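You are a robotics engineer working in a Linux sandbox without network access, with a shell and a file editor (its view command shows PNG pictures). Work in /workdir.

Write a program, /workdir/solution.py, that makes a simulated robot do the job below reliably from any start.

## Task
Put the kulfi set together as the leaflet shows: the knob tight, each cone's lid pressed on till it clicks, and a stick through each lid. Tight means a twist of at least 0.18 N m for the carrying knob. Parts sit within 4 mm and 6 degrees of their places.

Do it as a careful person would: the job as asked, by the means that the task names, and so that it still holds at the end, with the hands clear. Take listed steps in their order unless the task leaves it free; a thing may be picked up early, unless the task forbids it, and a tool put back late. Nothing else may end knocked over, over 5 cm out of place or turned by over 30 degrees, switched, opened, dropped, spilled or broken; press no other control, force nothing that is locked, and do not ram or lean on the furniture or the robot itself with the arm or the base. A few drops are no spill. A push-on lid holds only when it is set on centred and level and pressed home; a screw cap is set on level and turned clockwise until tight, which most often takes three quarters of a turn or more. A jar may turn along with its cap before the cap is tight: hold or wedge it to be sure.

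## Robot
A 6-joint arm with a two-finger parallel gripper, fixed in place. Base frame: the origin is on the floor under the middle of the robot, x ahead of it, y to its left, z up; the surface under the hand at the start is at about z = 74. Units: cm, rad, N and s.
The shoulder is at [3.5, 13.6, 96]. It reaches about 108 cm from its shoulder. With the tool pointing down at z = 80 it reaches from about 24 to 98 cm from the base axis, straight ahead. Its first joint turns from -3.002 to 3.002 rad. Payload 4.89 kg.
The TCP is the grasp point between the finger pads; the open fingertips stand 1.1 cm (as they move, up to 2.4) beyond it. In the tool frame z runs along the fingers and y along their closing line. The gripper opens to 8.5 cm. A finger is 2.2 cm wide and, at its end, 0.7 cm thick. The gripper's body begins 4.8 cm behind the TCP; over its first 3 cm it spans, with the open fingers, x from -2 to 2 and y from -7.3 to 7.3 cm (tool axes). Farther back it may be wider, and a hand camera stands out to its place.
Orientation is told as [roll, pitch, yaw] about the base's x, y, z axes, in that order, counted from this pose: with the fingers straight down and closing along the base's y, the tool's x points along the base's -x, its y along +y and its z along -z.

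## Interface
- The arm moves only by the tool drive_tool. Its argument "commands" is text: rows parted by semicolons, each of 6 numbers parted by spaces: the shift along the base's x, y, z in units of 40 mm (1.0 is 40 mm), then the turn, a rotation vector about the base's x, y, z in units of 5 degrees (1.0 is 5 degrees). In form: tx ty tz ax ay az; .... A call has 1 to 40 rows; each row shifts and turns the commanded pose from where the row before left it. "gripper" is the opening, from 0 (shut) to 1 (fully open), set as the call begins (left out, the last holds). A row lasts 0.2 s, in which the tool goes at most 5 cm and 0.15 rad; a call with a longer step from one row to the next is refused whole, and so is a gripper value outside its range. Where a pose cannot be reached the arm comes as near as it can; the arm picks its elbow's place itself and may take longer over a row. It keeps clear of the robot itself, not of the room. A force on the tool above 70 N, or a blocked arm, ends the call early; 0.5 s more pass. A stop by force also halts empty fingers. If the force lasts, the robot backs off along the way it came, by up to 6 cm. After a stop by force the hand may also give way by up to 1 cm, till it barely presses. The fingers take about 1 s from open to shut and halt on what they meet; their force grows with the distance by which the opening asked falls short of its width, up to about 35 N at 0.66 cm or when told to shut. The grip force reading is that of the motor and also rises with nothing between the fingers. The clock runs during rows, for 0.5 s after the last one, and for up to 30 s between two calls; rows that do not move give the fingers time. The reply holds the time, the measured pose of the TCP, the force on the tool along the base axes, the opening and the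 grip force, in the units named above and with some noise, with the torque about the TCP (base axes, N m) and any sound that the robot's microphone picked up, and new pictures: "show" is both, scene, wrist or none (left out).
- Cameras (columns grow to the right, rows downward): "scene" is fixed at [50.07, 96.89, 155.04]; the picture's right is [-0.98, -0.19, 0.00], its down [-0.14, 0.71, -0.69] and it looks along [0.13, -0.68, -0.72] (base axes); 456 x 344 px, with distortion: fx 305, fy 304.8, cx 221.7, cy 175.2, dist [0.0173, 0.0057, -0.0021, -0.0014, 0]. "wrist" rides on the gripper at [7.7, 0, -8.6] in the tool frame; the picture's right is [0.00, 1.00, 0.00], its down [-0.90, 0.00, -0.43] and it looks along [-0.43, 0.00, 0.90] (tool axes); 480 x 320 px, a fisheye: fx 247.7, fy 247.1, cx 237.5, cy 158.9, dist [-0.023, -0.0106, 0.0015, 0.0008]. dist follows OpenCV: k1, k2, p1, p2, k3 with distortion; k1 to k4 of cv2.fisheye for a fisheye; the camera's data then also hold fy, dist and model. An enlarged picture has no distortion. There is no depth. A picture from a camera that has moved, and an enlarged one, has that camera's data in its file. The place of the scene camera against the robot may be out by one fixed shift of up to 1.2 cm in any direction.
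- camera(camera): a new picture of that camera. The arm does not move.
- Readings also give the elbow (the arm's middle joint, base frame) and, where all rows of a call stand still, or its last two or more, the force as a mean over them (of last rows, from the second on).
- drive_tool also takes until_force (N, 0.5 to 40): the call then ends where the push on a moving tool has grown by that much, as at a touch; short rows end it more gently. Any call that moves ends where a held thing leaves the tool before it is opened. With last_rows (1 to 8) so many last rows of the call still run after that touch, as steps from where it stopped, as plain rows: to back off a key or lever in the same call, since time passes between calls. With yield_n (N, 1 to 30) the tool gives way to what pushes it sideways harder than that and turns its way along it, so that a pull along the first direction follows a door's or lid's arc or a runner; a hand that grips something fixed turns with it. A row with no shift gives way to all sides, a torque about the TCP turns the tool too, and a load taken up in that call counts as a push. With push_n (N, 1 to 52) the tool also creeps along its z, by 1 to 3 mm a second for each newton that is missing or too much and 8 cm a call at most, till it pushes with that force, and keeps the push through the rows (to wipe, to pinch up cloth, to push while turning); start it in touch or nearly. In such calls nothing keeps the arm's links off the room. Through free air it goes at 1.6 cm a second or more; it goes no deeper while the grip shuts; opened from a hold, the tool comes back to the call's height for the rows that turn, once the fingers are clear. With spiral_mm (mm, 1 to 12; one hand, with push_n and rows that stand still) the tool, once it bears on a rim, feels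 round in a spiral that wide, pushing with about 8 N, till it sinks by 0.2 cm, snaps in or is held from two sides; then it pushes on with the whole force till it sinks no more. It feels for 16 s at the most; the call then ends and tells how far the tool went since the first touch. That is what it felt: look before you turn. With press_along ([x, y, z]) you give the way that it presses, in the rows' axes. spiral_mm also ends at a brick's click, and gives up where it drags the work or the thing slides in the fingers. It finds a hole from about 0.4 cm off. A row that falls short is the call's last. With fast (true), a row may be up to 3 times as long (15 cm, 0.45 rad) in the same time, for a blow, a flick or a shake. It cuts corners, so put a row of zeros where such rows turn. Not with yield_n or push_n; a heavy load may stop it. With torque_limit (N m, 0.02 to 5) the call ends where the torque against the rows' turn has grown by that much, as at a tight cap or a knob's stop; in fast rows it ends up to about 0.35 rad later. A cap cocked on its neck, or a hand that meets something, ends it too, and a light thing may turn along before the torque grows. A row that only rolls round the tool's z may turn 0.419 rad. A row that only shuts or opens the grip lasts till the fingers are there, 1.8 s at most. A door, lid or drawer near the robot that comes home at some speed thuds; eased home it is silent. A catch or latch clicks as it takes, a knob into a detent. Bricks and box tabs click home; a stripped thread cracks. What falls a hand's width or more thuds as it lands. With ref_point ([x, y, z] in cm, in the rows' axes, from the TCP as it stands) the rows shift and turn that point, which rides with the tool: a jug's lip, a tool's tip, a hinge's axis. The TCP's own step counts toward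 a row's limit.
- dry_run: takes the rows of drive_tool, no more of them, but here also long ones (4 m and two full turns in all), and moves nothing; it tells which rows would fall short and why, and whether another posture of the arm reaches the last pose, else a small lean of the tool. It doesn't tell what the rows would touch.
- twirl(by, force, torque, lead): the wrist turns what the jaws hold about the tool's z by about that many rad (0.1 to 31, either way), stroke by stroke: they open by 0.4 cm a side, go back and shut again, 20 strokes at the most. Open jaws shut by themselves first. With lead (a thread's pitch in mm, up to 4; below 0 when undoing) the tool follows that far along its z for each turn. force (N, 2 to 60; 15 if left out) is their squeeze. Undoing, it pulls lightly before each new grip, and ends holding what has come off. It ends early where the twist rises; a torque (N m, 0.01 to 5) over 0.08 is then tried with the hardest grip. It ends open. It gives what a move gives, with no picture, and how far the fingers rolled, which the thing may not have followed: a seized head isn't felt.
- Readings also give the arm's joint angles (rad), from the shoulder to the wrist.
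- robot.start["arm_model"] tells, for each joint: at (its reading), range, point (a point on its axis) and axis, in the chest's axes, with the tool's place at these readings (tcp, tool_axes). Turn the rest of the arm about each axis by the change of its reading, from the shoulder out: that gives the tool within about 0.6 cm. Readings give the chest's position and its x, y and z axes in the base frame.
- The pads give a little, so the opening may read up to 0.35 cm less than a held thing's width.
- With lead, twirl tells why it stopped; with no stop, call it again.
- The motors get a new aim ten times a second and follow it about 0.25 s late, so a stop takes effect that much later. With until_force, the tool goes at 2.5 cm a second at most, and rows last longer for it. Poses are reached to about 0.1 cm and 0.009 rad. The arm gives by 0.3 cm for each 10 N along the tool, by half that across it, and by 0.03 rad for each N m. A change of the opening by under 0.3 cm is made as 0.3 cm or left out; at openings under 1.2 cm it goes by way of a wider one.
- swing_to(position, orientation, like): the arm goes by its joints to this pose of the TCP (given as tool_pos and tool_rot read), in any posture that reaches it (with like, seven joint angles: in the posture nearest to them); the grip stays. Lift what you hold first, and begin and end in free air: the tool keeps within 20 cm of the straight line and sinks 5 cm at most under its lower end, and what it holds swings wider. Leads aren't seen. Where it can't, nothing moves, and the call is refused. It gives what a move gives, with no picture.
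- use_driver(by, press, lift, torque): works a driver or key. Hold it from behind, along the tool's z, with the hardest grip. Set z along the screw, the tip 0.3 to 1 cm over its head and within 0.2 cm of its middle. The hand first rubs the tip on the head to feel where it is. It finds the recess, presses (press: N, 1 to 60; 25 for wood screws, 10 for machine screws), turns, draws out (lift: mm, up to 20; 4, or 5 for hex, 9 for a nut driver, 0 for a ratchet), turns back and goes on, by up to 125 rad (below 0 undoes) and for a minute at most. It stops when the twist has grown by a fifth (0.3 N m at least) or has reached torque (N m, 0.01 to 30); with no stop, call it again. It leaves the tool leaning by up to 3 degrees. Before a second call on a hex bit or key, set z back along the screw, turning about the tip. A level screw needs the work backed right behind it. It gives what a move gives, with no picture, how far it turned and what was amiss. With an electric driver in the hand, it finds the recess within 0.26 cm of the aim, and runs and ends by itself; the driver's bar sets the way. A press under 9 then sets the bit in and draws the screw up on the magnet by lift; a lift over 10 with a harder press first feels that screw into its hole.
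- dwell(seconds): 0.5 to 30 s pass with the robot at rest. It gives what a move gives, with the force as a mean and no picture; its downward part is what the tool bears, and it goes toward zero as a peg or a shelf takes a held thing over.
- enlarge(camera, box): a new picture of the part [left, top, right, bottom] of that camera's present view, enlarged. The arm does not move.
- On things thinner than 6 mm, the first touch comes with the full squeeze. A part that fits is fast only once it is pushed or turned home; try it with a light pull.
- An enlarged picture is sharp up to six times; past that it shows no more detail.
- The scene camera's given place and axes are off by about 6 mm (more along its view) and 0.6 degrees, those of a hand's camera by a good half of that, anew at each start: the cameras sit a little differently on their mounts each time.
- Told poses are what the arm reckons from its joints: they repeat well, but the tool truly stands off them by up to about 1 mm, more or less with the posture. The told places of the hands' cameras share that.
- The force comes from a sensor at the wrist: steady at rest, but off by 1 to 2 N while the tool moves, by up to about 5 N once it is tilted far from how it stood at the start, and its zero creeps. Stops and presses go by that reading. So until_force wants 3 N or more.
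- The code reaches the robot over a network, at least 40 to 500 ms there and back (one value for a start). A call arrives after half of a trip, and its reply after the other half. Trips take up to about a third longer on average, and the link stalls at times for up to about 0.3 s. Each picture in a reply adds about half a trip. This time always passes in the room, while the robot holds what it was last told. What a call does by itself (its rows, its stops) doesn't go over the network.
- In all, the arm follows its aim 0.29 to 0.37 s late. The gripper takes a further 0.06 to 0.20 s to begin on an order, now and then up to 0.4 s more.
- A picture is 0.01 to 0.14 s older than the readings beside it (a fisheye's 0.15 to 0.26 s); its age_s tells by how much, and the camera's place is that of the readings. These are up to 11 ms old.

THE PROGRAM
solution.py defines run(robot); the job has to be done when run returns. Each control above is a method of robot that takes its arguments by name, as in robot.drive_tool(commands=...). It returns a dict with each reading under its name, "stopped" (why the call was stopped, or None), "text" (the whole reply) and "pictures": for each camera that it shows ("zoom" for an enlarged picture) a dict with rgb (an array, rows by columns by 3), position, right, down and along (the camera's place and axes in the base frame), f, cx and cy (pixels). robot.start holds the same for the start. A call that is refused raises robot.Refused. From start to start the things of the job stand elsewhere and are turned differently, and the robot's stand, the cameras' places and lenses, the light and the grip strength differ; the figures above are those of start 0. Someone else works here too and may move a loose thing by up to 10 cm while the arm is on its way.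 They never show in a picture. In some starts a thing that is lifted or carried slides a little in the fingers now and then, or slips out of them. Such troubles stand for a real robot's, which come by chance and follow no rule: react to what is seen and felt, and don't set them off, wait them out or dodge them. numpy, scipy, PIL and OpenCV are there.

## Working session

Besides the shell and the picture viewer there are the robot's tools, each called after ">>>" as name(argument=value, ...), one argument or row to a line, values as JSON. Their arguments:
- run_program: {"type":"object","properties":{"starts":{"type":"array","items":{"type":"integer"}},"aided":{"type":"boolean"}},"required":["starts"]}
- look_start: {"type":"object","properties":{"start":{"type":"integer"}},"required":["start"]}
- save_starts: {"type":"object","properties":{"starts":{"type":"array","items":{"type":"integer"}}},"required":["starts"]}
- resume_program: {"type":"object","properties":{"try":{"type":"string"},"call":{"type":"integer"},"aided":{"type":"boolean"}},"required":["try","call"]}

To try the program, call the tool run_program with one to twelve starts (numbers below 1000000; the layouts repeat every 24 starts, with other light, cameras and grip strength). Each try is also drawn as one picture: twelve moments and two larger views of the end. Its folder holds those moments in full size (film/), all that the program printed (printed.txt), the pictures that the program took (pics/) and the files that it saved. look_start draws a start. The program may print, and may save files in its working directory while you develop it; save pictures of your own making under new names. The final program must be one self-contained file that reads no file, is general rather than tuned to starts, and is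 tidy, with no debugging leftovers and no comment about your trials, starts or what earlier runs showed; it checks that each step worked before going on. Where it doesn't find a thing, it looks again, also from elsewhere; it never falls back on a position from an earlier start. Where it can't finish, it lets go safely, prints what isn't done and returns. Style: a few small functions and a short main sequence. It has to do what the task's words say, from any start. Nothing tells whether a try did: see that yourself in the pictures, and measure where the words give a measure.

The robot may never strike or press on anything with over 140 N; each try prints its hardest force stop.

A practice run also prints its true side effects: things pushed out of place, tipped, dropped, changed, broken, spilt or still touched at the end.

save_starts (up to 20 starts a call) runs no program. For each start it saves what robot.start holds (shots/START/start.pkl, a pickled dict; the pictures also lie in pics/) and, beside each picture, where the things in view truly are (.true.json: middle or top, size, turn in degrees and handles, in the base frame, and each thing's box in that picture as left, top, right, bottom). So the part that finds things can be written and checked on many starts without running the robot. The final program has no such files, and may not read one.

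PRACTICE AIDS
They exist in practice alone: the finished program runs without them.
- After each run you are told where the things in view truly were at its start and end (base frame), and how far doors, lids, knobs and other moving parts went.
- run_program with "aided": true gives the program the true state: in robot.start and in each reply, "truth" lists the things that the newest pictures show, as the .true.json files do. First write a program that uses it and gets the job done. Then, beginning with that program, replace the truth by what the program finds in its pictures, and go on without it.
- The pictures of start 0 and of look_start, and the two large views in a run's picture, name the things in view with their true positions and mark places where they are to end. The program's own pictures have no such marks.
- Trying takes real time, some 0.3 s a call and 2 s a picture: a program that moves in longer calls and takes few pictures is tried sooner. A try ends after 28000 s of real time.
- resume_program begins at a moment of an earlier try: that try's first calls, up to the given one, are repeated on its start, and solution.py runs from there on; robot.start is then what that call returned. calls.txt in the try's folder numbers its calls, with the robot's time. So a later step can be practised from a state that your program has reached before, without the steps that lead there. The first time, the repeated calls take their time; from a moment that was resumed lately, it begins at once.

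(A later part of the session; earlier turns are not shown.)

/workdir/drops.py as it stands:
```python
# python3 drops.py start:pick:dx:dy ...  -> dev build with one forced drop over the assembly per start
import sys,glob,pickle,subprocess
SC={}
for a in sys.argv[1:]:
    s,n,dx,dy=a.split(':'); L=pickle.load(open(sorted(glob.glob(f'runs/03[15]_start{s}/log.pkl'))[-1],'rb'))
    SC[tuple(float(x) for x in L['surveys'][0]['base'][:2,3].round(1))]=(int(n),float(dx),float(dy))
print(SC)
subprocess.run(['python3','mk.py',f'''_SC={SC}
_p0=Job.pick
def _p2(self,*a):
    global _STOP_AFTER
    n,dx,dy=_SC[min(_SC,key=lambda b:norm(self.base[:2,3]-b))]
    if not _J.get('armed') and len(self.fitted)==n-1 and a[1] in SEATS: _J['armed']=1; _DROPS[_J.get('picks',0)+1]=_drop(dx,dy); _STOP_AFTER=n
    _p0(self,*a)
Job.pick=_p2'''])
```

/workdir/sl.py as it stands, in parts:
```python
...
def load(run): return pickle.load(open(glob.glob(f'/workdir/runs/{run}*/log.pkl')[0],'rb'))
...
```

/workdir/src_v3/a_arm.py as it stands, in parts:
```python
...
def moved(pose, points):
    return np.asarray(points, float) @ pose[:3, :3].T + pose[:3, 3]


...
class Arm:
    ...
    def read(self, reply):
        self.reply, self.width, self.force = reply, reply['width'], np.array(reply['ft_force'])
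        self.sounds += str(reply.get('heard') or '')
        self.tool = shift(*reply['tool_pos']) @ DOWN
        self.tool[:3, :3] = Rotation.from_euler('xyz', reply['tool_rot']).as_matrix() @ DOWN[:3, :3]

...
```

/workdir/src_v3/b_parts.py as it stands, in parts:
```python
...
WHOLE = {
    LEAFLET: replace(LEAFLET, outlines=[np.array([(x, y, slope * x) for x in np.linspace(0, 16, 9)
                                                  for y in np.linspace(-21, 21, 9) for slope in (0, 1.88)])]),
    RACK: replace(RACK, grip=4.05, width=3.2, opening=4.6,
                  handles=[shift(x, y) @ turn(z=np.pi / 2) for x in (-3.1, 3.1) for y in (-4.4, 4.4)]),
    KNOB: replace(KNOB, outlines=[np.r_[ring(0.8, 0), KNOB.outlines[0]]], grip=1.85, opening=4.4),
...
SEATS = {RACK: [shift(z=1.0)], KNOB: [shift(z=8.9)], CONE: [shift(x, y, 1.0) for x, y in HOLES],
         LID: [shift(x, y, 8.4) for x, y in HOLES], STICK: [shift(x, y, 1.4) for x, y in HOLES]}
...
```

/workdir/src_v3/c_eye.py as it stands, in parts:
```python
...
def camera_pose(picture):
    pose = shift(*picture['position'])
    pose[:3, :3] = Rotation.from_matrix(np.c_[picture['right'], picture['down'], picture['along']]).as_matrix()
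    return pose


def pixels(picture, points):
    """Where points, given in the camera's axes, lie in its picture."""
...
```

>>> run_program(
  starts=[88,95,92,98,91,90,93,94,96,97,99,100],
)

```text
start 88: the program ran to its end; ended at 1602 s after 647 calls; force stops 0; side effects: none; picture: runs/036_start88/film.png
truly, at the start (base frame, cm): carrier base middle [67.5, 20.1, 79.1], turned -94.0 degrees; cone rack middle [53.6, 49.1, 77.9], turned -54.0 degrees; kulfi cone middle [75.0, 1.8, 78.1], turned -98.0 degrees; bamboo stick middle [76.1, 56.8, 81.5], turned -92.0 degrees; kulfi cone middle [83.9, 2.1, 78.1], turned -12.0 degrees; bamboo stick middle [75.9, 52.8, 81.5], turned -92.0 degrees; kulfi cone middle [59.4, 2.8, 78.1], turned -176.0 degrees; bamboo stick middle [75.8, 48.8, 81.5], turned -92.0 degrees; kulfi cone middle [76.9, 38.4, 78.1], turned 78.0 degrees; bamboo stick middle [79.9, 57.1, 81.5], turned -92.0 degrees; kulfi cone middle [56.0, -7.5, 78.1], turned -2.0 degrees; bamboo stick middle [79.7, 52.7, 81.5], turned -92.0 degrees; kulfi cone middle [81.9, 12.3, 78.1], turned 170.0 degrees; bamboo stick middle [79.6, 49.1, 81.5], turned -92.0 degrees; carrying knob middle [61.2, 66.1, 75.5], turned 56.0 degrees; cone lid middle [40.8, -4.8, 75.0], turned -24.0 degrees
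truly, at the end (base frame, cm): carrier base middle [67.5, 20.1, 79.1], turned -94.0 degrees; cone rack middle [67.5, 20.2, 78.9], turned -95.0 degrees; kulfi cone middle [75.0, 1.8, 78.1], turned -98.0 degrees; bamboo stick middle [76.1, 56.8, 81.5], turned -92.0 degrees; kulfi cone middle [83.9, 2.1, 78.1], turned -12.0 degrees; bamboo stick middle [75.9, 52.8, 81.5], turned -92.0 degrees; kulfi cone middle [59.4, 2.8, 78.1], turned -176.0 degrees; bamboo stick middle [75.8, 48.8, 81.5], turned -92.0 degrees; kulfi cone middle [76.9, 38.4, 78.1], turned 78.0 degrees; bamboo stick middle [79.9, 57.1, 81.5], turned -92.0 degrees; kulfi cone middle [56.0, -7.5, 78.1], turned -2.0 degrees; bamboo stick middle [79.7, 52.7, 81.5], turned -92.0 degrees; kulfi cone middle [81.9, 12.3, 78.1], turned 170.0 degrees; bamboo stick middle [79.6, 49.1, 81.5], turned -92.0 degrees; carrying knob middle [62.3, 26.2, 76.5], turned 64.0 degrees; cone lid middle [40.8, -4.8, 75.0], turned -24.0 degrees
knob: dropped on purpose
knob: none is in sight and in reach
knob: none is in sight and in reach
knob: none is in sight and in reach
knob: none is in sight and in reach
knob: none is in sight and in reach
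knob: none is in sight and in reach
knob: none is in sight and in reach
knob: none is in sight and in reach
knob: none is in sight and in reach
Not done: a knob could not be fitted.

start 95: the program ran to its end; ended at 1807 s after 700 calls; force stops 0; side effects: none; picture: runs/036_start95/film.png
truly, at the start (base frame, cm): carrier base middle [72.3, 13.3, 79.1], turned -92.0 degrees; cone rack middle [61.0, 43.6, 77.9], turned -121.0 degrees; kulfi cone middle [87.7, -2.2, 78.1], turned 61.0 degrees; bamboo stick middle [90.8, 41.0, 81.5], turned -110.0 degrees; kulfi cone middle [51.8, -7.7, 78.1], turned -13.0 degrees; bamboo stick middle [89.4, 37.2, 81.5], turned -110.0 degrees; kulfi cone middle [95.9, -11.4, 78.1], turned 60.0 degrees; bamboo stick middle [88.1, 33.5, 81.5], turned -110.0 degrees; kulfi cone middle [92.6, 24.1, 78.1], turned 83.0 degrees; bamboo stick middle [94.5, 40.1, 81.5], turned -110.0 degrees; kulfi cone middle [79.0, -19.9, 78.1], turned -148.0 degrees; bamboo stick middle [93.0, 35.9, 81.5], turned -110.0 degrees; kulfi cone middle [90.4, -26.6, 78.1], turned -123.0 degrees; bamboo stick middle [91.8, 32.6, 81.5], turned -110.0 degrees; carrying knob middle [64.9, 65.8, 75.5], turned -12.0 degrees; cone lid middle [50.4, 2.6, 75.0], turned -91.0 degrees
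truly, at the end (base frame, cm): carrier base middle [72.3, 13.3, 79.1], turned -92.0 degrees; cone rack middle [72.3, 13.4, 78.9], turned -93.0 degrees; kulfi cone middle [87.7, -2.2, 78.1], turned 61.0 degrees; bamboo stick middle [90.8, 41.0, 81.5], turned -110.0 degrees; kulfi cone middle [51.8, -7.7, 78.1], turned -13.0 degrees; bamboo stick middle [89.4, 37.2, 81.5], turned -110.0 degrees; kulfi cone middle [95.9, -11.4, 78.1], turned 60.0 degrees; bamboo stick middle [88.1, 33.5, 81.5], turned -110.0 degrees; kulfi cone middle [92.6, 24.1, 78.1], turned 83.0 degrees; bamboo stick middle [94.5, 40.1, 81.5], turned -110.0 degrees; kulfi cone middle [79.0, -19.9, 78.1], turned -148.0 degrees; bamboo stick middle [93.0, 35.9, 81.5], turned -110.0 degrees; kulfi cone middle [90.4, -26.6, 78.1], turned -123.0 degrees; bamboo stick middle [91.8, 32.6, 81.5], turned -110.0 degrees; carrying knob middle [70.6, 18.6, 76.6], turned -92.0 degrees; cone lid middle [50.4, 2.6, 75.0], turned -91.0 degrees
rack: stopped in row 9: the held thing left the tool; the co
knob: dropped on purpose
knob: none is in sight and in reach
knob: none is in sight and in reach
knob: none is in sight and in reach
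knob: none is in sight and in reach
knob: none is in sight and in reach
knob: none is in sight and in reach
knob: none is in sight and in reach
knob: none is in sight and in reach
knob: none is in sight and in reach
Not done: a knob could not be fitted.

start 92: the program ran to its end; ended at 566 s after 176 calls; force stops 0; side effects: none; picture: runs/036_start92/film.png
truly, at the start (base frame, cm): carrier base middle [58.4, 17.4, 79.1], turned 1.0 degrees; cone rack middle [53.4, 41.3, 77.9], turned -83.0 degrees; kulfi cone middle [48.8, -3.3, 78.1], turned 51.0 degrees; bamboo stick middle [76.0, 47.8, 81.5], turned -85.0 degrees; kulfi cone middle [58.7, -17.5, 78.1], turned 72.0 degrees; bamboo stick middle [76.3, 43.8, 81.5], turned -85.0 degrees; kulfi cone middle [74.5, 5.4, 78.1], turned 6.0 degrees; bamboo stick middle [76.6, 39.8, 81.5], turned -85.0 degrees; kulfi cone middle [79.6, -27.4, 78.1], turned -41.0 degrees; bamboo stick middle [79.7, 48.5, 81.5], turned -85.0 degrees; kulfi cone middle [95.5, -4.9, 78.1], turned -132.0 degrees; bamboo stick middle [80.1, 44.1, 81.5], turned -85.0 degrees; kulfi cone middle [43.6, -16.5, 78.1], turned 90.0 degrees; bamboo stick middle [80.4, 40.6, 81.5], turned -85.0 degrees; carrying knob middle [90.6, 52.5, 75.5], turned 163.0 degrees; cone lid middle [57.6, -7.9, 75.0], turned -156.0 degrees
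truly, at the end (base frame, cm): carrier base middle [58.4, 17.4, 79.1], turned 1.0 degrees; cone rack middle [58.4, 17.4, 78.9], turned -179.0 degrees; kulfi cone middle [58.4, 12.9, 79.1], turned -6.0 degrees; bamboo stick middle [76.0, 47.8, 81.5], turned -85.0 degrees; kulfi cone middle [58.7, -17.5, 78.1], turned 72.0 degrees; bamboo stick middle [76.3, 43.8, 81.5], turned -85.0 degrees; kulfi cone middle [74.5, 5.4, 78.1], turned 6.0 degrees; bamboo stick middle [76.6, 39.8, 81.5], turned -85.0 degrees; kulfi cone middle [79.6, -27.4, 78.1], turned -41.0 degrees; bamboo stick middle [79.7, 48.5, 81.5], turned -85.0 degrees; kulfi cone middle [95.5, -4.9, 78.1], turned -132.0 degrees; bamboo stick middle [80.1, 44.1, 81.5], turned -85.0 degrees; kulfi cone middle [49.6, 41.4, 78.1], turned 60.0 degrees; bamboo stick middle [80.4, 40.6, 81.5], turned -85.0 degrees; carrying knob middle [58.4, 17.4, 84.4], turned 143.0 degrees; cone lid middle [57.6, -7.9, 75.0], turned -156.0 degrees
cone: dropped on purpose

start 98: the program ran to its end; ended at 598 s after 203 calls; force stops 0; side effects: none; picture: runs/036_start98/film.png
truly, at the start (base frame, cm): carrier base middle [45.8, 31.1, 79.1], turned 176.0 degrees; cone rack middle [64.4, 54.7, 77.9], turned 88.0 degrees; kulfi cone middle [88.9, -2.0, 78.1], turned -80.0 degrees; bamboo stick middle [80.9, 53.9, 81.5], turned -95.0 degrees; kulfi cone middle [70.2, 1.3, 78.1], turned 150.0 degrees; bamboo stick middle [80.6, 49.9, 81.5], turned -95.0 degrees; kulfi cone middle [85.9, 26.4, 78.1], turned 90.0 degrees; bamboo stick middle [80.2, 45.9, 81.5], turned -95.0 degrees; kulfi cone middle [67.7, 20.7, 78.1], turned 74.0 degrees; bamboo stick middle [84.7, 54.0, 81.5], turned -95.0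 degrees; kulfi cone middle [76.1, 24.7, 78.1], turned -12.0 degrees; bamboo stick middle [84.4, 49.5, 81.5], turned -95.0 degrees; kulfi cone middle [78.9, 4.9, 78.1], turned -118.0 degrees; bamboo stick middle [84.1, 46.0, 81.5], turned -95.0 degrees; carrying knob middle [52.6, 52.6, 75.5], turned 146.0 degrees; cone lid middle [59.7, -14.1, 75.0], turned 124.0 degrees
truly, at the end (base frame, cm): carrier base middle [45.7, 31.1, 79.1], turned 176.0 degrees; cone rack middle [45.7, 31.1, 78.9], turned -4.0 degrees; kulfi cone middle [88.9, -2.0, 78.1], turned -80.0 degrees; bamboo stick middle [80.9, 53.9, 81.5], turned -95.0 degrees; kulfi cone middle [45.4, 26.7, 79.1], turned -124.0 degrees; bamboo stick middle [80.6, 49.9, 81.5], turned -95.0 degrees; kulfi cone middle [85.9, 26.4, 78.1], turned 90.0 degrees; bamboo stick middle [80.2, 45.9, 81.5], turned -95.0 degrees; kulfi cone middle [46.0, 35.5, 79.1], turned 144.0 degrees; kulfi cone middle [39.3, 27.0, 79.1], turned -2.0 degrees; bamboo stick middle [84.4, 49.5, 81.5], turned -95.0 degrees; kulfi cone middle [50.7, 31.8, 83.4], turned -116.0 degrees; carrying knob middle [45.7, 31.1, 84.4], turned 114.0 degrees; cone lid middle [59.7, -14.1, 75.0], turned 124.0 degrees; cone lid middle [72.6, -17.6, 75.0], turned 49.0 degrees; cone lid middle [56.7, 9.9, 75.0], turned -82.0 degrees
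cone: dropped on purpose

start 91: the program ran to its end; ended at 2339 s after 913 calls; force stops 0; side effects: none; picture: runs/036_start91/film.png
truly, at the start (base frame, cm): carrier base middle [59.6, 21.9, 79.1], turned 0.0 degrees; cone rack middle [55.5, 44.2, 77.9], turned 23.0 degrees; kulfi cone middle [55.7, -27.4, 78.1], turned 70.0 degrees; bamboo stick middle [74.4, 29.5, 81.5], turned -63.0 degrees; kulfi cone middle [76.4, 11.2, 78.1], turned 128.0 degrees; bamboo stick middle [76.2, 25.9, 81.5], turned -63.0 degrees; kulfi cone middle [91.8, -26.1, 78.1], turned 91.0 degrees; bamboo stick middle [78.0, 22.4, 81.5], turned -63.0 degrees; kulfi cone middle [91.1, 13.8, 78.1], turned -68.0 degrees; bamboo stick middle [77.6, 31.6, 81.5], turned -63.0 degrees; kulfi cone middle [82.3, -18.5, 78.1], turned 51.0 degrees; bamboo stick middle [79.6, 27.6, 81.5], turned -63.0 degrees; kulfi cone middle [90.0, -5.7, 78.1], turned 40.0 degrees; bamboo stick middle [81.2, 24.5, 81.5], turned -63.0 degrees; carrying knob middle [74.0, 63.8, 75.5], turned 10.0 degrees; cone lid middle [58.5, 5.7, 75.0], turned -56.0 degrees
truly, at the end (base frame, cm): carrier base middle [59.6, 21.9, 79.1], turned 0.0 degrees; cone rack middle [59.6, 22.0, 78.9], turned 0.0 degrees; kulfi cone middle [59.6, 17.6, 79.1], turned -174.0 degrees; bamboo stick middle [74.4, 29.5, 81.5], turned -63.0 degrees; kulfi cone middle [59.7, 26.5, 79.1], turned -156.0 degrees; bamboo stick middle [76.2, 25.9, 81.5], turned -63.0 degrees; kulfi cone middle [65.8, 26.3, 79.1], turned 90.0 degrees; bamboo stick middle [78.0, 22.4, 81.5], turned -63.0 degrees; kulfi cone middle [53.5, 26.3, 79.1], turned -56.0 degrees; bamboo stick middle [77.6, 31.6, 81.5], turned -63.0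 degrees; kulfi cone middle [53.4, 17.5, 79.1], turned 68.0 degrees; bamboo stick middle [79.6, 27.6, 81.5], turned -63.0 degrees; kulfi cone middle [65.8, 17.5, 79.1], turned 180.0 degrees; bamboo stick middle [81.2, 24.5, 81.5], turned -63.0 degrees; carrying knob middle [59.6, 21.9, 84.4], turned -22.0 degrees; cone lid middle [58.5, 5.7, 75.0], turned -56.0 degrees
cone: the cone is not where it was expected
cone: stopped in row 39: the held thing left the tool; the c
cone: stopped in row 15: the held thing left the tool; the c
cone: dropped on purpose
cone: none is in sight and in reach
cone: none is in sight and in reach
cone: none is in sight and in reach
cone: none is in sight and in reach
cone: none is in sight and in reach
cone: none is in sight and in reach
cone: none is in sight and in reach

start 90: the program ran to its end; ended at 6764 s after 2555 calls; force stops 0; side effects: none; picture: runs/036_start90/film.png
truly, at the start (base frame, cm): carrier base middle [63.1, 18.8, 79.1], turned -85.0 degrees; cone rack middle [60.8, 58.0, 77.9], turned 174.0 degrees; kulfi cone middle [74.4, -0.7, 78.1], turned 115.0 degrees; bamboo stick middle [77.4, 42.5, 81.5], turned -65.0 degrees; kulfi cone middle [71.2, -11.5, 78.1], turned -74.0 degrees; bamboo stick middle [79.1, 38.9, 81.5], turned -65.0 degrees; kulfi cone middle [81.1, -1.4, 78.1], turned 175.0 degrees; bamboo stick middle [80.8, 35.3, 81.5], turned -65.0 degrees; kulfi cone middle [78.9, 21.5, 78.1], turned 61.0 degrees; bamboo stick middle [80.7, 44.5, 81.5], turned -65.0 degrees; kulfi cone middle [89.2, -9.4, 78.1], turned 43.0 degrees; bamboo stick middle [82.5, 40.5, 81.5], turned -65.0 degrees; kulfi cone middle [67.5, -22.0, 78.1], turned 28.0 degrees; bamboo stick middle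 [84.1, 37.3, 81.5], turned -65.0 degrees; carrying knob middle [50.6, 35.1, 75.5], turned -48.0 degrees; cone lid middle [65.3, -0.6, 75.0], turned -92.0 degrees
truly, at the end (base frame, cm): carrier base middle [63.1, 18.8, 79.1], turned -85.0 degrees; cone rack middle [63.1, 18.8, 78.9], turned 95.0 degrees; kulfi cone middle [68.1, 13.0, 79.1], turned 71.0 degrees; bamboo stick middle [77.4, 42.5, 81.5], turned -65.0 degrees; kulfi cone middle [58.8, 18.5, 79.1], turned -55.0 degrees; bamboo stick middle [79.1, 38.9, 81.5], turned -65.0 degrees; kulfi cone middle [67.0, 25.2, 79.1], turned -101.0 degrees; bamboo stick middle [80.8, 35.3, 81.5], turned -65.0 degrees; kulfi cone middle [63.8, 12.3, 81.0], turned 13.0 degrees; bamboo stick middle [80.7, 44.5, 81.5], turned -65.0 degrees; kulfi cone middle [89.2, -9.4, 78.1], turned 43.0 degrees; bamboo stick middle [82.5, 40.5, 81.5], turned -65.0 degrees; kulfi cone middle [67.6, 19.2, 79.1], turned 62.0 degrees; bamboo stick middle [84.1, 37.3, 81.5], turned -65.0 degrees; carrying knob middle [63.1, 18.8, 84.4], turned -90.0 degrees; cone lid middle [65.3, -0.6, 75.0], turned -92.0 degrees
cone: dropped on purpose
cone: it is not in the fingers
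cone: it is not in the fingers
cone: it is not in the fingers
cone: it is not in the fingers
cone: it is not in the fingers
cone: it is not in the fingers
cone: it is not in the fingers
cone: it is not in the fingers
cone: it is not in the fingers
Not done: a cone could not be fitted.

start 93: the program ran to its end; ended at 1694 s after 684 calls; force stops 0; side effects: none; picture: runs/036_start93/film.png
truly, at the start (base frame, cm): carrier base middle [64.1, 38.6, 79.1], turned 78.0 degrees; cone rack middle [51.8, 74.5, 77.9], turned 19.0 degrees; kulfi cone middle [59.3, 20.6, 78.1], turned -15.0 degrees; bamboo stick middle [85.9, 57.1, 81.5], turned -115.0 degrees; kulfi cone middle [80.8, 25.9, 78.1], turned -1.0 degrees; bamboo stick middle [84.2, 53.5, 81.5], turned -115.0 degrees; kulfi cone middle [68.3, -17.0, 78.1], turned 64.0 degrees; bamboo stick middle [82.5, 49.9, 81.5], turned -115.0 degrees; kulfi cone middle [81.6, 14.3, 78.1], turned 7.0 degrees; bamboo stick middle [89.5, 55.9, 81.5], turned -115.0 degrees; kulfi cone middle [81.8, 34.1, 78.1], turned -86.0 degrees; bamboo stick middle [87.6, 51.9, 81.5], turned -115.0 degrees; kulfi cone middle [93.2, -8.1, 78.1], turned -41.0 degrees; bamboo stick middle [86.1, 48.6, 81.5], turned -115.0 degrees; carrying knob middle [49.8, 31.4, 75.5], turned 58.0 degrees; cone lid middle [51.6, 19.4, 75.0], turned -169.0 degrees
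truly, at the end (base frame, cm): carrier base middle [64.1, 38.6, 79.1], turned 78.0 degrees; cone rack middle [64.2, 38.6, 78.9], turned 77.0 degrees; kulfi cone middle [68.5, 37.7, 79.1], turned -13.0 degrees; bamboo stick middle [85.9, 57.1, 81.5], turned -115.0 degrees; kulfi cone middle [69.9, 43.8, 79.1], turned 28.0 degrees; bamboo stick middle [84.2, 53.5, 81.5], turned -115.0 degrees; kulfi cone middle [59.9, 39.5, 79.1], turned 97.0 degrees; bamboo stick middle [82.5, 49.9, 81.5], turned -115.0 degrees; kulfi cone middle [67.1, 31.6, 79.1], turned 71.0 degrees; bamboo stick middle [89.5, 55.9, 81.5], turned -115.0 degrees; kulfi cone middle [58.6, 33.5, 79.1], turned -56.0 degrees; bamboo stick middle [87.6, 51.9, 81.5], turned -115.0 degrees; kulfi cone middle [61.3, 45.7, 79.1], turned 37.0 degrees; bamboo stick middle [86.1, 48.6, 81.5], turned -115.0 degrees; carrying knob middle [64.1, 38.6, 84.4], turned 36.0 degrees; cone lid middle [51.6, 19.4, 75.0], turned -169.0 degrees
lid: dropped on purpose
lid: the fingers did not close on it
lid: the fingers did not close on it
lid: the fingers did not close on it
lid: the fingers did not close on it
lid: the fingers did not close on it
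lid: the fingers did not close on it
lid: the lid is not where it was expected
lid: the lid is not where it was expected

start 94: the program ran to its end; ended at 1703 s after 705 calls; force stops 0; side effects: none; picture: runs/036_start94/film.png
truly, at the start (base frame, cm): carrier base middle [66.0, 25.4, 79.1], turned -81.0 degrees; cone rack middle [81.3, 66.3, 77.9], turned 31.0 degrees; kulfi cone middle [46.0, 24.2, 78.1], turned 104.0 degrees; bamboo stick middle [75.9, 49.1, 81.5], turned -100.0 degrees; kulfi cone middle [45.5, 17.2, 78.1], turned 78.0 degrees; bamboo stick middle [75.1, 45.2, 81.5], turned -100.0 degrees; bamboo stick middle [74.4, 41.3, 81.5], turned -100.0 degrees; kulfi cone middle [77.7, -5.9, 78.1], turned -29.0 degrees; bamboo stick middle [79.7, 48.9, 81.5], turned -100.0 degrees; kulfi cone middle [53.5, 6.0, 78.1], turned -15.0 degrees; bamboo stick middle [78.9, 44.5, 81.5], turned -100.0 degrees; kulfi cone middle [92.1, 3.6, 78.1], turned 149.0 degrees; bamboo stick middle [78.2, 41.0, 81.5], turned -100.0 degrees; carrying knob middle [54.8, 54.7, 75.5], turned -158.0 degrees; cone lid middle [66.5, 2.6, 75.0], turned 166.0 degrees; cone lid middle [66.5, -18.3, 75.0], turned 143.0 degrees
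truly, at the end (base frame, cm): carrier base middle [66.0, 25.4, 79.1], turned -81.0 degrees; cone rack middle [66.0, 25.3, 78.9], turned 99.0 degrees; kulfi cone middle [61.8, 24.6, 79.1], turned 97.0 degrees; bamboo stick middle [75.9, 49.1, 81.5], turned -100.0 degrees; kulfi cone middle [70.4, 25.9, 79.1], turned 38.0 degrees; bamboo stick middle [75.1, 45.2, 81.5], turned -100.0 degrees; kulfi cone middle [62.7, 18.5, 79.1], turned 47.0 degrees; bamboo stick middle [74.4, 41.3, 81.5], turned -100.0 degrees; kulfi cone middle [69.5, 32.1, 79.1], turned 56.0 degrees; bamboo stick middle [79.7, 48.9, 81.5], turned -100.0 degrees; kulfi cone middle [71.3, 19.8, 79.1], turned -50.0 degrees; bamboo stick middle [78.9, 44.5, 81.5], turned -100.0 degrees; kulfi cone middle [60.8, 30.8, 79.1], turned -125.0 degrees; bamboo stick middle [78.2, 41.0, 81.5], turned -100.0 degrees; carrying knob middle [66.0, 25.4, 84.4], turned 156.0 degrees; cone lid middle [61.8, 24.6, 83.4], turned -171.0 degrees
lid: dropped on purpose
lid: the fingers did not close on it
lid: the fingers did not close on it
lid: the fingers did not close on it
lid: the fingers did not close on it
lid: the fingers did not close on it
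lid: the fingers did not close on it
lid: the fingers did not close on it
lid: the fingers did not close on it
lid: the fingers did not close on it
Not done: a lid could not be fitted.

start 96: the program ran to its end; ended at 3357 s after 1349 calls; force stops 0; side effects: none; picture: runs/036_start96/film.png
truly, at the start (base frame, cm): carrier base middle [53.9, 18.4, 79.1], turned -26.0 degrees; cone rack middle [55.6, 46.0, 77.9], turned 57.0 degrees; kulfi cone middle [90.2, 13.7, 78.1], turned 38.0 degrees; bamboo stick middle [87.5, 39.2, 81.5], turned -80.0 degrees; kulfi cone middle [96.6, -6.9, 78.1], turned 161.0 degrees; bamboo stick middle [88.2, 35.2, 81.5], turned -80.0 degrees; kulfi cone middle [68.0, -4.9, 78.1], turned -83.0 degrees; bamboo stick middle [88.9, 31.3, 81.5], turned -80.0 degrees; kulfi cone middle [64.4, -19.4, 78.1], turned -141.0 degrees; bamboo stick middle [91.2, 40.2, 81.5], turned -80.0 degrees; kulfi cone middle [81.2, 32.7, 78.1], turned 102.0 degrees; bamboo stick middle [92.0, 35.8, 81.5], turned -80.0 degrees; kulfi cone middle [74.1, -23.6, 78.1], turned -57.0 degrees; bamboo stick middle [92.5, 32.3, 81.5], turned -80.0 degrees; carrying knob middle [55.3, 68.1, 75.5], turned 107.0 degrees; cone lid middle [56.1, -5.2, 75.0], turned 153.0 degrees
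truly, at the end (base frame, cm): carrier base middle [53.3, 19.9, 79.1], turned -26.0 degrees; cone rack middle [53.4, 19.9, 78.9], turned -26.0 degrees; kulfi cone middle [57.2, 13.3, 79.1], turned 25.0 degrees; bamboo stick middle [87.5, 39.2, 81.5], turned -80.0 degrees; kulfi cone middle [46.0, 18.7, 79.1], turned 180.0 degrees; bamboo stick middle [88.2, 35.2, 81.5], turned -80.0 degrees; kulfi cone middle [51.5, 16.0, 79.1], turned -25.0 degrees; bamboo stick middle [88.9, 31.3, 81.5], turned -80.0 degrees; kulfi cone middle [55.4, 23.9, 79.1], turned -60.0 degrees; bamboo stick middle [91.2, 40.2, 81.5], turned -80.0 degrees; kulfi cone middle [49.8, 26.5, 79.1], turned 75.0 degrees; bamboo stick middle [92.0, 35.8, 81.5], turned -80.0 degrees; kulfi cone middle [61.0, 21.2, 79.1], turned -27.0 degrees; bamboo stick middle [92.5, 32.3, 81.5], turned -80.0 degrees; carrying knob middle [53.3, 19.9, 84.4], turned 55.0 degrees; cone lid middle [55.4, 23.9, 83.4], turned -145.0 degrees
rack: the rack is not where it was expected
lid: dropped on purpose
lid: none is in sight and in reach
lid: none is in sight and in reach
lid: none is in sight and in reach
lid: none is in sight and in reach
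lid: it is not in the fingers

start 97: the program ran to its end; ended at 1289 s after 499 calls; force stops 0; side effects: none; picture: runs/036_start97/film.png
truly, at the start (base frame, cm): carrier base middle [62.7, 28.2, 79.1], turned -88.0 degrees; cone rack middle [56.8, 57.6, 77.9], turned -3.0 degrees; kulfi cone middle [71.5, 10.7, 78.1], turned -5.0 degrees; bamboo stick middle [79.5, 50.5, 81.5], turned -119.0 degrees; kulfi cone middle [78.3, 3.1, 78.1], turned -171.0 degrees; bamboo stick middle [77.5, 47.0, 81.5], turned -119.0 degrees; kulfi cone middle [86.7, -2.9, 78.1], turned 33.0 degrees; bamboo stick middle [75.6, 43.5, 81.5], turned -119.0 degrees; kulfi cone middle [77.4, 30.4, 78.1], turned 27.0 degrees; bamboo stick middle [83.0, 49.0, 81.5], turned -119.0 degrees; kulfi cone middle [83.0, 19.5, 78.1], turned -100.0 degrees; bamboo stick middle [80.8, 45.2, 81.5], turned -119.0 degrees; kulfi cone middle [69.6, -17.8, 78.1], turned -33.0 degrees; bamboo stick middle [79.1, 42.0, 81.5], turned -119.0 degrees; carrying knob middle [49.3, 43.2, 75.5], turned -167.0 degrees; cone lid middle [54.9, -13.2, 75.0], turned 99.0 degrees
truly, at the end (base frame, cm): carrier base middle [62.7, 28.2, 79.1], turned -88.0 degrees; cone rack middle [62.8, 28.2, 78.9], turned -88.0 degrees; kulfi cone middle [58.4, 28.0, 79.1], turned 2.0 degrees; bamboo stick middle [79.4, 50.4, 81.5], turned -119.0 degrees; kulfi cone middle [67.4, 22.1, 79.1], turned 133.0 degrees; bamboo stick middle [77.5, 46.9, 81.5], turned -119.0 degrees; kulfi cone middle [58.1, 34.3, 79.1], turned 123.0 degrees; bamboo stick middle [67.2, 28.4, 82.4], turned -94.0 degrees; kulfi cone middle [67.0, 34.6, 79.1], turned 76.0 degrees; bamboo stick middle [82.9, 49.0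, 81.5], turned -119.0 degrees; kulfi cone middle [58.6, 21.9, 79.1], turned -40.0 degrees; bamboo stick middle [80.8, 45.1, 81.5], turned -119.0 degrees; kulfi cone middle [67.2, 28.4, 79.1], turned 10.0 degrees; bamboo stick middle [79.1, 42.0, 81.5], turned -119.0 degrees; carrying knob middle [62.7, 28.2, 84.4], turned 9.0 degrees; cone lid middle [67.0, 34.6, 83.4], turned 159.0 degrees
knob: the knob is not where it was expected
stick: dropped on purpose

start 99: the program ran to its end; ended at 1299 s after 560 calls; force stops 0; side effects: none; picture: runs/036_start99/film.png
truly, at the start (base frame, cm): carrier base middle [66.4, 17.2, 79.1], turned 88.0 degrees; cone rack middle [56.0, 45.0, 77.9], turned -95.0 degrees; kulfi cone middle [75.1, 33.6, 78.1], turned -117.0 degrees; bamboo stick middle [71.7, 57.3, 81.5], turned -97.0 degrees; kulfi cone middle [45.6, 1.1, 78.1], turned -115.0 degrees; bamboo stick middle [71.2, 53.3, 81.5], turned -97.0 degrees; kulfi cone middle [38.0, -8.4, 78.1], turned -58.0 degrees; bamboo stick middle [70.7, 49.3, 81.5], turned -97.0 degrees; kulfi cone middle [67.0, -21.2, 78.1], turned 71.0 degrees; bamboo stick middle [75.5, 57.2, 81.5], turned -97.0 degrees; kulfi cone middle [52.2, 12.7, 78.1], turned 128.0 degrees; bamboo stick middle [75.0, 52.8, 81.5], turned -97.0 degrees; kulfi cone middle [85.4, -5.1, 78.1], turned 38.0 degrees; bamboo stick middle [74.6, 49.3, 81.5], turned -97.0 degrees; carrying knob middle [81.8, 63.9, 75.5], turned 60.0 degrees; cone lid middle [58.8, -3.5, 75.0], turned -64.0 degrees
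truly, at the end (base frame, cm): carrier base middle [66.4, 17.2, 79.1], turned 88.0 degrees; cone rack middle [66.4, 17.2, 78.9], turned -92.0 degrees; kulfi cone middle [61.9, 11.2, 79.1], turned -76.0 degrees; bamboo stick middle [71.7, 57.3, 81.5], turned -97.0 degrees; kulfi cone middle [62.0, 17.3, 79.1], turned -105.0 degrees; bamboo stick middle [70.7, 10.9, 82.4], turned 21.0 degrees; kulfi cone middle [70.8, 17.1, 79.1], turned -15.0 degrees; bamboo stick middle [70.8, 17.1, 82.4], turned -114.0 degrees; kulfi cone middle [71.1, 23.4, 79.1], turned 160.0 degrees; bamboo stick middle [75.5, 57.2, 81.5], turned -97.0 degrees; kulfi cone middle [70.6, 10.8, 79.1], turned 70.0 degrees; bamboo stick middle [75.0, 52.8, 81.5], turned -97.0 degrees; kulfi cone middle [62.3, 23.5, 79.1], turned 124.0 degrees; bamboo stick middle [62.1, 17.4, 82.4], turned -159.0 degrees; carrying knob middle [66.4, 17.2, 84.4], turned 44.0 degrees; cone lid middle [70.6, 10.8, 83.4], turned -26.0 degrees
lid: the lid is not where it was expected
stick: dropped on purpose

start 100: the program ran to its end; ended at 1507 s after 606 calls; force stops 0; side effects: none; picture: runs/036_start100/film.png
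truly, at the start (base frame, cm): carrier base middle [82.2, 28.3, 79.1], turned -97.0 degrees; cone rack middle [57.6, 49.9, 77.9], turned 36.0 degrees; kulfi cone middle [66.9, 15.2, 78.1], turned -92.0 degrees; bamboo stick middle [85.4, 53.7, 81.5], turned -111.0 degrees; kulfi cone middle [54.6, -9.8, 78.1], turned 106.0 degrees; bamboo stick middle [84.0, 50.0, 81.5], turned -111.0 degrees; kulfi cone middle [83.6, -16.3, 78.1], turned -170.0 degrees; bamboo stick middle [82.6, 46.3, 81.5], turned -111.0 degrees; kulfi cone middle [76.3, 4.1, 78.1], turned 179.0 degrees; bamboo stick middle [89.1, 52.8, 81.5], turned -111.0 degrees; kulfi cone middle [72.3, -3.7, 78.1], turned 116.0 degrees; bamboo stick middle [87.5, 48.7, 81.5], turned -111.0 degrees; kulfi cone middle [72.4, -12.1, 78.1], turned -48.0 degrees; bamboo stick middle [86.3, 45.3, 81.5], turned -111.0 degrees; carrying knob middle [65.6, 69.6, 75.5], turned -146.0 degrees; cone lid middle [44.2, 5.4, 75.0], turned 65.0 degrees
truly, at the end (base frame, cm): carrier base middle [82.2, 28.3, 79.1], turned -97.0 degrees; cone rack middle [82.2, 28.3, 78.9], turned 83.0 degrees; kulfi cone middle [77.8, 28.8, 79.1], turned -83.0 degrees; bamboo stick middle [77.1, 22.7, 82.4], turned -114.0 degrees; kulfi cone middle [86.6, 27.7, 79.1], turned 143.0 degrees; bamboo stick middle [85.8, 21.6, 82.4], turned -106.0 degrees; kulfi cone middle [78.7, 35.0, 79.1], turned -78.0 degrees; bamboo stick middle [86.7, 27.7, 82.4], turned -128.0 degrees; kulfi cone middle [77.0, 22.7, 79.1], turned -128.0 degrees; bamboo stick middle [78.7, 35.1, 82.4], turned 0.0 degrees; kulfi cone middle [85.8, 21.6, 79.1], turned -160.0 degrees; bamboo stick middle [87.4, 33.9, 82.4], turned -128.0 degrees; kulfi cone middle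 [87.4, 33.9, 79.1], turned 21.0 degrees; bamboo stick middle [77.7, 28.9, 82.4], turned -150.0 degrees; carrying knob middle [82.2, 28.3, 84.4], turned 154.0 degrees; cone lid middle [86.6, 27.7, 83.4], turned 85.0 degrees
stick: dropped on purpose
```

```bash
cd /workdir; python3 ev.py 036 | awk '/^==/{n=0} {n++; if(n<26) print}' | grep -v 'PRINT.*none is' | cut -c1-130 | sed -n 1,150p
```

```text
== 036_start88
  [57 t130] #4 measure knob q=1.00 61.25,66.07,74.00 d 0.57,-0.30,0.00 0,-0,-0
  [64 t146] sound 67.81,24.03,94.40 0,0,0 5.05 thud
  [65 t150] DROPPED 67.8,24.0,94.4
  [65 t150] PRINT knob: dropped on purpose
  [129 t307] SURVEY llllllbsssssscccccc
  [193 t466] SURVEY llllllbsssssscccccc
  [258 t629] SURVEY llllllbsssssscccccc
  [322 t788] SURVEY llllllbsssssscccccc
  [387 t950] SURVEY llllllbsssssscccccc
  [452 t1113] SURVEY llllllbsssssscccccc
  [517 t1276] SURVEY llllllbsssssscccccc
  [582 t1438] SURVEY llllllbsssssscccccc
  [646 t1598] SURVEY llllllbsssssscccccc
  [646 t1598] PRINT Not done: a knob could not be fitted.
== 036_start90
  [139 t463] #26 inspect cone q=0.87F 67.17,25.26,84.96 d 0.01,-0.13,-0.43 -0,-0,-0
  [157 t498] sound 63.80,10.68,99.08 0,0,-0 6.27 thud
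  [158 t502] DROPPED 63.8,10.7,99.1
  [158 t502] PRINT cone: dropped on purpose
  [198 t596] HUNT 0 cone 63.6,11.6,80.0 q=0.53 63.5,8.2,80.5 axis 0.09,0.97,0.23
  [206 t619] HUNT 1 cone 68.0,17.2,74.3 q=0.67 63.1,8.2,80.6 axis 0.16,0.98,0.14
  [206 t619] SURVEY llllllbsssssscc c*(63,8)
  [213 t644] PRINT drag cone 63.1,8.2,80.6 True 63.5,5.5,91.6
  [251 t735] HUNT 2 cone 63.6,11.2,80.0 q=0.48 63.2,8.3,80.3 axis 0.14,0.96,0.26
  [259 t757] HUNT 3 cone 68.0,16.8,74.3 q=0.70 62.9,8.2,80.5 axis 0.20,0.97,0.14
  [259 t757] SURVEY llllllbsssssscc c*(63,8)
  [266 t782] PRINT drag cone 62.9,8.2,80.5 True 61.5,5.9,91.8
  [304 t874] HUNT 4 cone 63.2,11.6,80.0 q=0.53 63.1,8.3,80.3 axis 0.13,0.95,0.28
  [312 t896] HUNT 5 cone 67.6,17.2,74.3 q=0.55 63.4,8.1,80.6 axis 0.12,0.99,0.11
  [312 t896] SURVEY llllllbsssssscc c*(63,8)
  [319 t920] PRINT drag cone 63.4,8.1,80.6 True 63.7,5.5,91.5
  [357 t1012] HUNT 6 cone 63.6,11.2,80.0 q=0.55 63.2,8.3,80.4 axis 0.14,0.97,0.22
  [357 t1012] SURVEY llllllbsssssscc c*(63,8)
  [364 t1037] PRINT drag cone 63.2,8.3,80.4 True 63.6,5.5,91.6
  [402 t1128] HUNT 7 cone 63.2,11.2,80.0 q=0.56 63.2,8.3,80.5 axis 0.11,0.96,0.26
  [402 t1128] SURVEY llllllbsssssscc c*(63,8)
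  [402 t1128] PRINT cone: it is not in the fingers
  [442 t1224] HUNT 8 cone 63.6,11.6,80.0 q=0.61 63.3,8.2,80.5 axis 0.11,0.97,0.22
  [459 t1273] HUNT 10 stick 80.4,43.6,78.0 q=0.85 80.8,44.2,74.5 axis -0.02,0.02,1.00
== 036_start91
  [47 t103] #2 inspect rack q=0.90F 59.55,21.99,86.15 d 0.10,-0.02,0.36 -1,-1,0
  [50 t113] lowered rack 0.25 off -0.01,0.08
  [151 t483] #28 measure cone q=0.19 89.48,-5.41,74.00 d 0.47,0.08,0.00 -0,0,2
  [151 t483] PRINT cone: the cone is not where it was expected
  [191 t576] HUNT 0 cone 79.2,-2.8,76.0 q=0.76 85.2,-3.5,75.2 axis -0.99,0.12,0.10
  [191 t576] SURVEY llllllbssssssccc c*(85,-4)
  [191 t576] pick WHOLE[CONE] 85.2,-3.5,75.2 tilt 46 spin -2.9 room 2.0
  [199 t599] #30 measure cone q=0.71 85.19,-4.08,75.20 d -0.11,0.59,0.11 0,0,-0
  [243 t710] HUNT 1 cone 51.6,47.2,76.0 q=0.74 47.2,44.4,75.2 axis 0.84,0.54,0.10
  [243 t710] SURVEY llllllbssssssccc c*(47,44)
  [243 t710] pick WHOLE[CONE] 47.2,44.4,75.2 tilt 44 spin -0.0 room 3.2
  [255 t747] #33 inspect cone q=0.15 60.93,-23.04,78.47 d 0.21,0.02,-0.18 0,0,0
  [310 t869] HUNT 2 cone 65.6,7.2,76.0 q=0.73 67.1,0.6,75.2 axis -0.24,0.97,0.10
  [318 t892] HUNT 3 lid 72.1,-0.7,75.0 q=1.00 72.2,-0.6,74.0 axis 0.00,0.00,1.00
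  [318 t892] SURVEY lllllbsssssscccl c*(67,1)
  [318 t892] pick WHOLE[CONE] 67.1,0.6,75.2 tilt 32 spin 1.8 room 0.8
  [330 t924] #38 inspect cone q=0.26 43.66,43.34,78.46 d 1.69,0.11,-2.59 0,-0,0
  [382 t1035] sound 62.51,24.00,99.12 0,-0,-0 6.19 thud
  [383 t1039] DROPPED 62.5,24.0,99.1
  [383 t1039] PRINT cone: dropped on purpose
  [447 t1195] SURVEY llllllbssssss
  [487 t1289] HUNT 8 cone 63.6,24.8,84.0 q=0.37 58.1,19.3,85.0 axis 0.62,0.76,0.21
  [511 t1353] SURVEY llllllbssssss
== 036_start92
  [101 t389] sound 62.47,17.41,99.03 -1,1,0 6.09 thud
  [102 t393] DROPPED 62.5,17.4,99.0
  [102 t393] PRINT cone: dropped on purpose
  [142 t486] HUNT 0 cone 65.2,24.0,82.0 q=0.72 62.9,17.9,80.7 axis 0.34,0.93,0.12
  [142 t486] SURVEY llllllbsssssscccccc c*(63,18)
  [142 t486] pick WHOLE[CONE] 62.9,17.9,80.7 tilt 43 spin 0.7 room 0.7
  [153 t516] #16 inspect cone q=0.21 48.56,40.39,78.48 d 1.04,-0.14,-0.87 -0,0,-0
== 036_start93
  [194 t555] DROPPED 65.0,42.4,94.6
  [194 t555] PRINT lid: dropped on purpose
  [243 t666] HUNT 0 lid 65.6,43.6,82.0 q=0.66 65.4,43.4,80.4 axis -0.15,0.12,0.98
  [243 t666] SURVEY lllllbssssssl l*(65,43)
  [247 t679] #41 measure lid q=0.48 65.18,43.58,80.45 d 0.27,0.07,-0.05 -1,-0,-3
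  [250 t684] #42 measure lid q=0.29 64.92,44.05,80.45 d 0.38,0.37,-0.09 -0,-0,-0
  [252 t688] PRINT lid: the fingers did not close on it
  [301 t800] HUNT 1 lid 65.6,43.6,82.0 q=0.74 65.4,43.4,80.4 axis -0.10,0.20,0.97
  [301 t800] SURVEY lllllbssssssl l*(65,43)
  [305 t812] #43 measure lid q=0.41 65.14,43.54,80.45 d 0.29,0.08,-0.05 -0,-1,-3
  [308 t818] #44 measure lid q=0.34 65.00,43.85,80.45 d 0.16,0.29,-0.08 0,0,2
  [310 t822] PRINT lid: the fingers did not close on it
  [359 t935] HUNT 2 lid 65.6,42.8,82.0 q=0.73 65.4,42.6,80.3 axis -0.04,0.04,1.00
  [359 t935] SURVEY lllllbssssssl l*(65,43)
  [359 t935] pick LID 65.4,42.6,80.3 tilt 35 spin -1.3 room 0.3
  [366 t954] #46 measure lid q=0.33 65.14,42.27,80.31 d -0.06,-0.52,0.04 -0,0,-0
  [368 t958] PRINT lid: the fingers did not close on it
  [409 t1053] HUNT 3 lid 65.6,42.8,82.0 q=0.77 65.4,42.7,80.2 axis -0.01,0.01,1.00
  [409 t1053] SURVEY lllllbssssssl l*(65,43)
  [418 t1074] PRINT lid: the fingers did not close on it
  [459 t1167] HUNT 4 lid 65.6,42.8,82.0 q=0.75 65.4,42.7,80.3 axis -0.15,0.08,0.99
  [459 t1167] SURVEY lllllbssssssl l*(65,43)
  [459 t1167] pick LID 65.4,42.7,80.3 tilt 33 spin -1.5 room 0.3
  [466 t1186] #50 measure lid q=0.37 64.69,43.10,80.30 d 0.52,-0.30,-0.36 -2,0,-2
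== 036_start94
  [255 t664] DROPPED 62.4,29.8,94.6
  [255 t664] PRINT lid: dropped on purpose
  [295 t755] HUNT 0 lid 66.0,29.2,82.0 q=0.81 66.0,29.2,80.7 axis -0.04,0.43,0.90
  [295 t755] SURVEY lllbssssssl l*(66,29)
  [295 t755] pick LID 66.0,29.2,80.7 tilt 26 spin 0.0 room 0.8
  [304 t776] PRINT lid: the fingers did not close on it
  [345 t870] HUNT 1 lid 66.0,29.2,82.0 q=0.78 66.0,29.2,80.6 axis -0.15,0.41,0.90
  [345 t870] SURVEY lllbssssssl l*(66,29)
  [345 t870] pick LID 66.0,29.2,80.6 tilt 26 spin -0.1 room 0.5
  [352 t888] #56 measure lid q=0.43 66.38,29.01,80.57 d -0.01,-0.16,0.08 0,-0,-1
  [354 t892] PRINT lid: the fingers did not close on it
  [395 t986] HUNT 2 lid 66.0,29.2,82.0 q=0.80 65.9,29.1,80.6 axis -0.12,0.41,0.91
  [395 t986] SURVEY lllbssssssl l*(66,29)
  [395 t986] pick LID 65.9,29.1,80.6 tilt 25 spin 0.1 room 0.5
  [404 t1006] PRINT lid: the fingers did not close on it
  [445 t1100] HUNT 3 lid 66.0,29.2,82.0 q=0.80 65.9,29.2,80.7 axis -0.18,0.44,0.88
  [445 t1100] SURVEY lllbssssssl l*(66,29)
  [445 t1100] pick LID 65.9,29.2,80.7 tilt 28 spin -0.3 room 0.7
  [452 t1117] #60 measure lid q=0.38 65.39,29.32,80.68 d 0.65,0.25,-0.20 0,0,0
  [454 t1122] PRINT lid: the fingers did not close on it
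  [495 t1216] HUNT 4 lid 66.0,29.2,82.0 q=0.79 65.9,29.2,80.7 axis -0.18,0.44,0.88
  [495 t1216] SURVEY lllbssssssl l*(66,29)
  [495 t1216] pick LID 65.9,29.2,80.7 tilt 28 spin -0.3 room 0.7
  [502 t1233] #62 measure lid q=0.37 65.34,29.43,80.70 d 0.74,0.34,-0.25 -0,-1,-2
== 036_start95
  [46 t104] STOP 65.85,35.14,99.56 -0,0,0 0.0 thud LEFT
  [86 t209] HUNT 0 rack 63.7,39.5,76.1 q=0.97 63.7,39.6,74.0 axis 0.00,0.00,1.00
  [86 t209] SURVEY llllllbsssssscccccckr
  [114 t281] sound 69.56,20.53,94.29 0,-0,0 5.08 thud
  [115 t286] DROPPED 69.6,20.5,94.3
  [115 t286] PRINT knob: dropped on purpose
  [179 t450] SURVEY llllllbsssssscccccc
  [244 t619] SURVEY llllllbsssssscccccc
  [309 t789] SURVEY llllllbsssssscccccc
  [374 t957] SURVEY llllllbsssssscccccc
  [439 t1126] SURVEY llllllbsssssscccccc
  [504 t1294] SURVEY llllllbsssssscccccc
  [569 t1464] SURVEY llllllbsssssscccccc
  [634 t1634] SURVEY llllllbsssssscccccc
  [699 t1802] SURVEY llllllbsssssscccccc
== 036_start96
  [43 t96] #1 measure rack q=0.00 55.54,45.84,74.00 d 0.00,0.00,0.00 0,0,0
  [43 t96] PRINT rack: the rack is not where it was expected
  [84 t196] HUNT 0 rack 51.2,52.7,76.1 q=0.93 51.2,52.9,74.0 axis 0.00,0.00,1.00
  [84 t196] SURVEY llllllbsssssscccccckr
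  [105 t248] #6 measure knob q=0.97 55.19,67.91,74.00 d -0.26,0.55,-0.00 -0,0,2
  [112 t266] #8 inspect knob q=0.91F 54.02,18.12,88.89 d -0.03,-0.15,0.02 -1,-4,0
  [403 t1003] DROPPED 55.3,14.2,94.7
  [403 t1003] PRINT lid: dropped on purpose
  [451 t1117] HUNT 1 lid 56.0,15.6,84.0 q=0.38 55.3,14.9,83.2 axis 0.41,-0.83,0.37
  [475 t1178] SURVEY bssssss
  [524 t1297] HUNT 5 lid 56.0,15.6,84.0 q=0.41 55.8,13.8,84.1 axis -0.45,0.79,-0.42
```

```bash
cd /workdir && cat > hv.py <<'E'
# python3 hv.py run:start:hunt ...  -> the four views of hunts, with the fitted outline
import sys,pickle,glob,cv2,numpy as np
exec(''.join(open(f).read() for f in sorted(glob.glob('src/*.py'))))
K={k.name:k for k in SEATS}; rows=[]; S=int(sys.argv[1])
for a in sys.argv[2:]:
    r,s,i=a.split(':'); h=pickle.load(open(f'runs/{r}_start{s}/log.pkl','rb'))['hunts'][int(i)]; row=[]
    for v in h['views']:
        im=cv2.imdecode(v['pic']['rgb'],1)[...,::-1].astype(np.float32); im=np.uint8(255*(im/255)**0.7); im=np.ascontiguousarray(im)
        cam=camera_pose(v['pic'])@v['mount']; p=moved(inv(cam)@h['result'][0],WHOLE[K[h['kind']]].outlines[0])
        cv2.polylines(im,[cv2.convexHull(np.int32(np.c_[pixels(v['pic'],p)]))],True,(0,255,0),1)
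        row.append(cv2.resize(im,(S,S),interpolation=cv2.INTER_AREA))
    rows.append(np.hstack(row))
cv2.imwrite('v/a.png',np.vstack(rows))
E
python3 hv.py 340 036:90:0 036:91:8 036:93:0 036:94:0 036:96:1; for s in 91 93 96; do python3 ev.py 036 $s 400 9999 | grep -E 'pick|PRINT|FITTED|lowered' | tail -8 | cut -c1-110; echo; done
```

```text
[575 t1511] PRINT cone: none is in sight and in reach
[639 t1669] PRINT cone: none is in sight and in reach
[703 t1827] PRINT cone: none is in sight and in reach
[767 t1985] PRINT cone: none is in sight and in reach
[831 t2143] PRINT cone: none is in sight and in reach
[895 t2300] pick CONE 62.2,22.2,79.8 tilt 15 spin -0.1 room 1.6
[910 t2335] lowered cone -0.18 off 0.09,-0.06
[913 t2339] FITTED 8

[559 t1403] pick LID 65.4,42.5,80.3 tilt 56 spin -1.5 room 0.3
[566 t1423] PRINT lid: the lid is not where it was expected
[607 t1520] pick LID 65.4,42.5,80.2 tilt 49 spin -1.4 room 0.3
[614 t1539] PRINT lid: the lid is not where it was expected
[655 t1635] PRINT drag lid 65.4,42.5,80.3 False 70.3,35.1,99.0
[655 t1635] pick LID 54.5,-9.5,74.0 tilt 0 spin -0.0 room 5.4
[670 t1673] lowered lid 0.11 off -0.03,0.07
[684 t1694] FITTED 9

[1080 t2706] PRINT drag lid 55.4,14.9,84.1 True 54.1,17.9,94.9
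[1157 t2904] PRINT drag lid 55.3,15.0,84.2 True 54.0,18.3,95.0
[1227 t3078] pick WHOLE[LID] 55.2,15.3,84.1 tilt 26 spin 2.1 room 0.3
[1242 t3118] lowered table -0.93 off 0.02,-0.04
[1282 t3213] PRINT lid: it is not in the fingers
[1322 t3302] pick LID 44.8,-4.6,74.0 tilt 0 spin -0.0 room 5.4
[1337 t3337] lowered lid 0.15 off -0.01,0.03
[1349 t3357] FITTED 14
```

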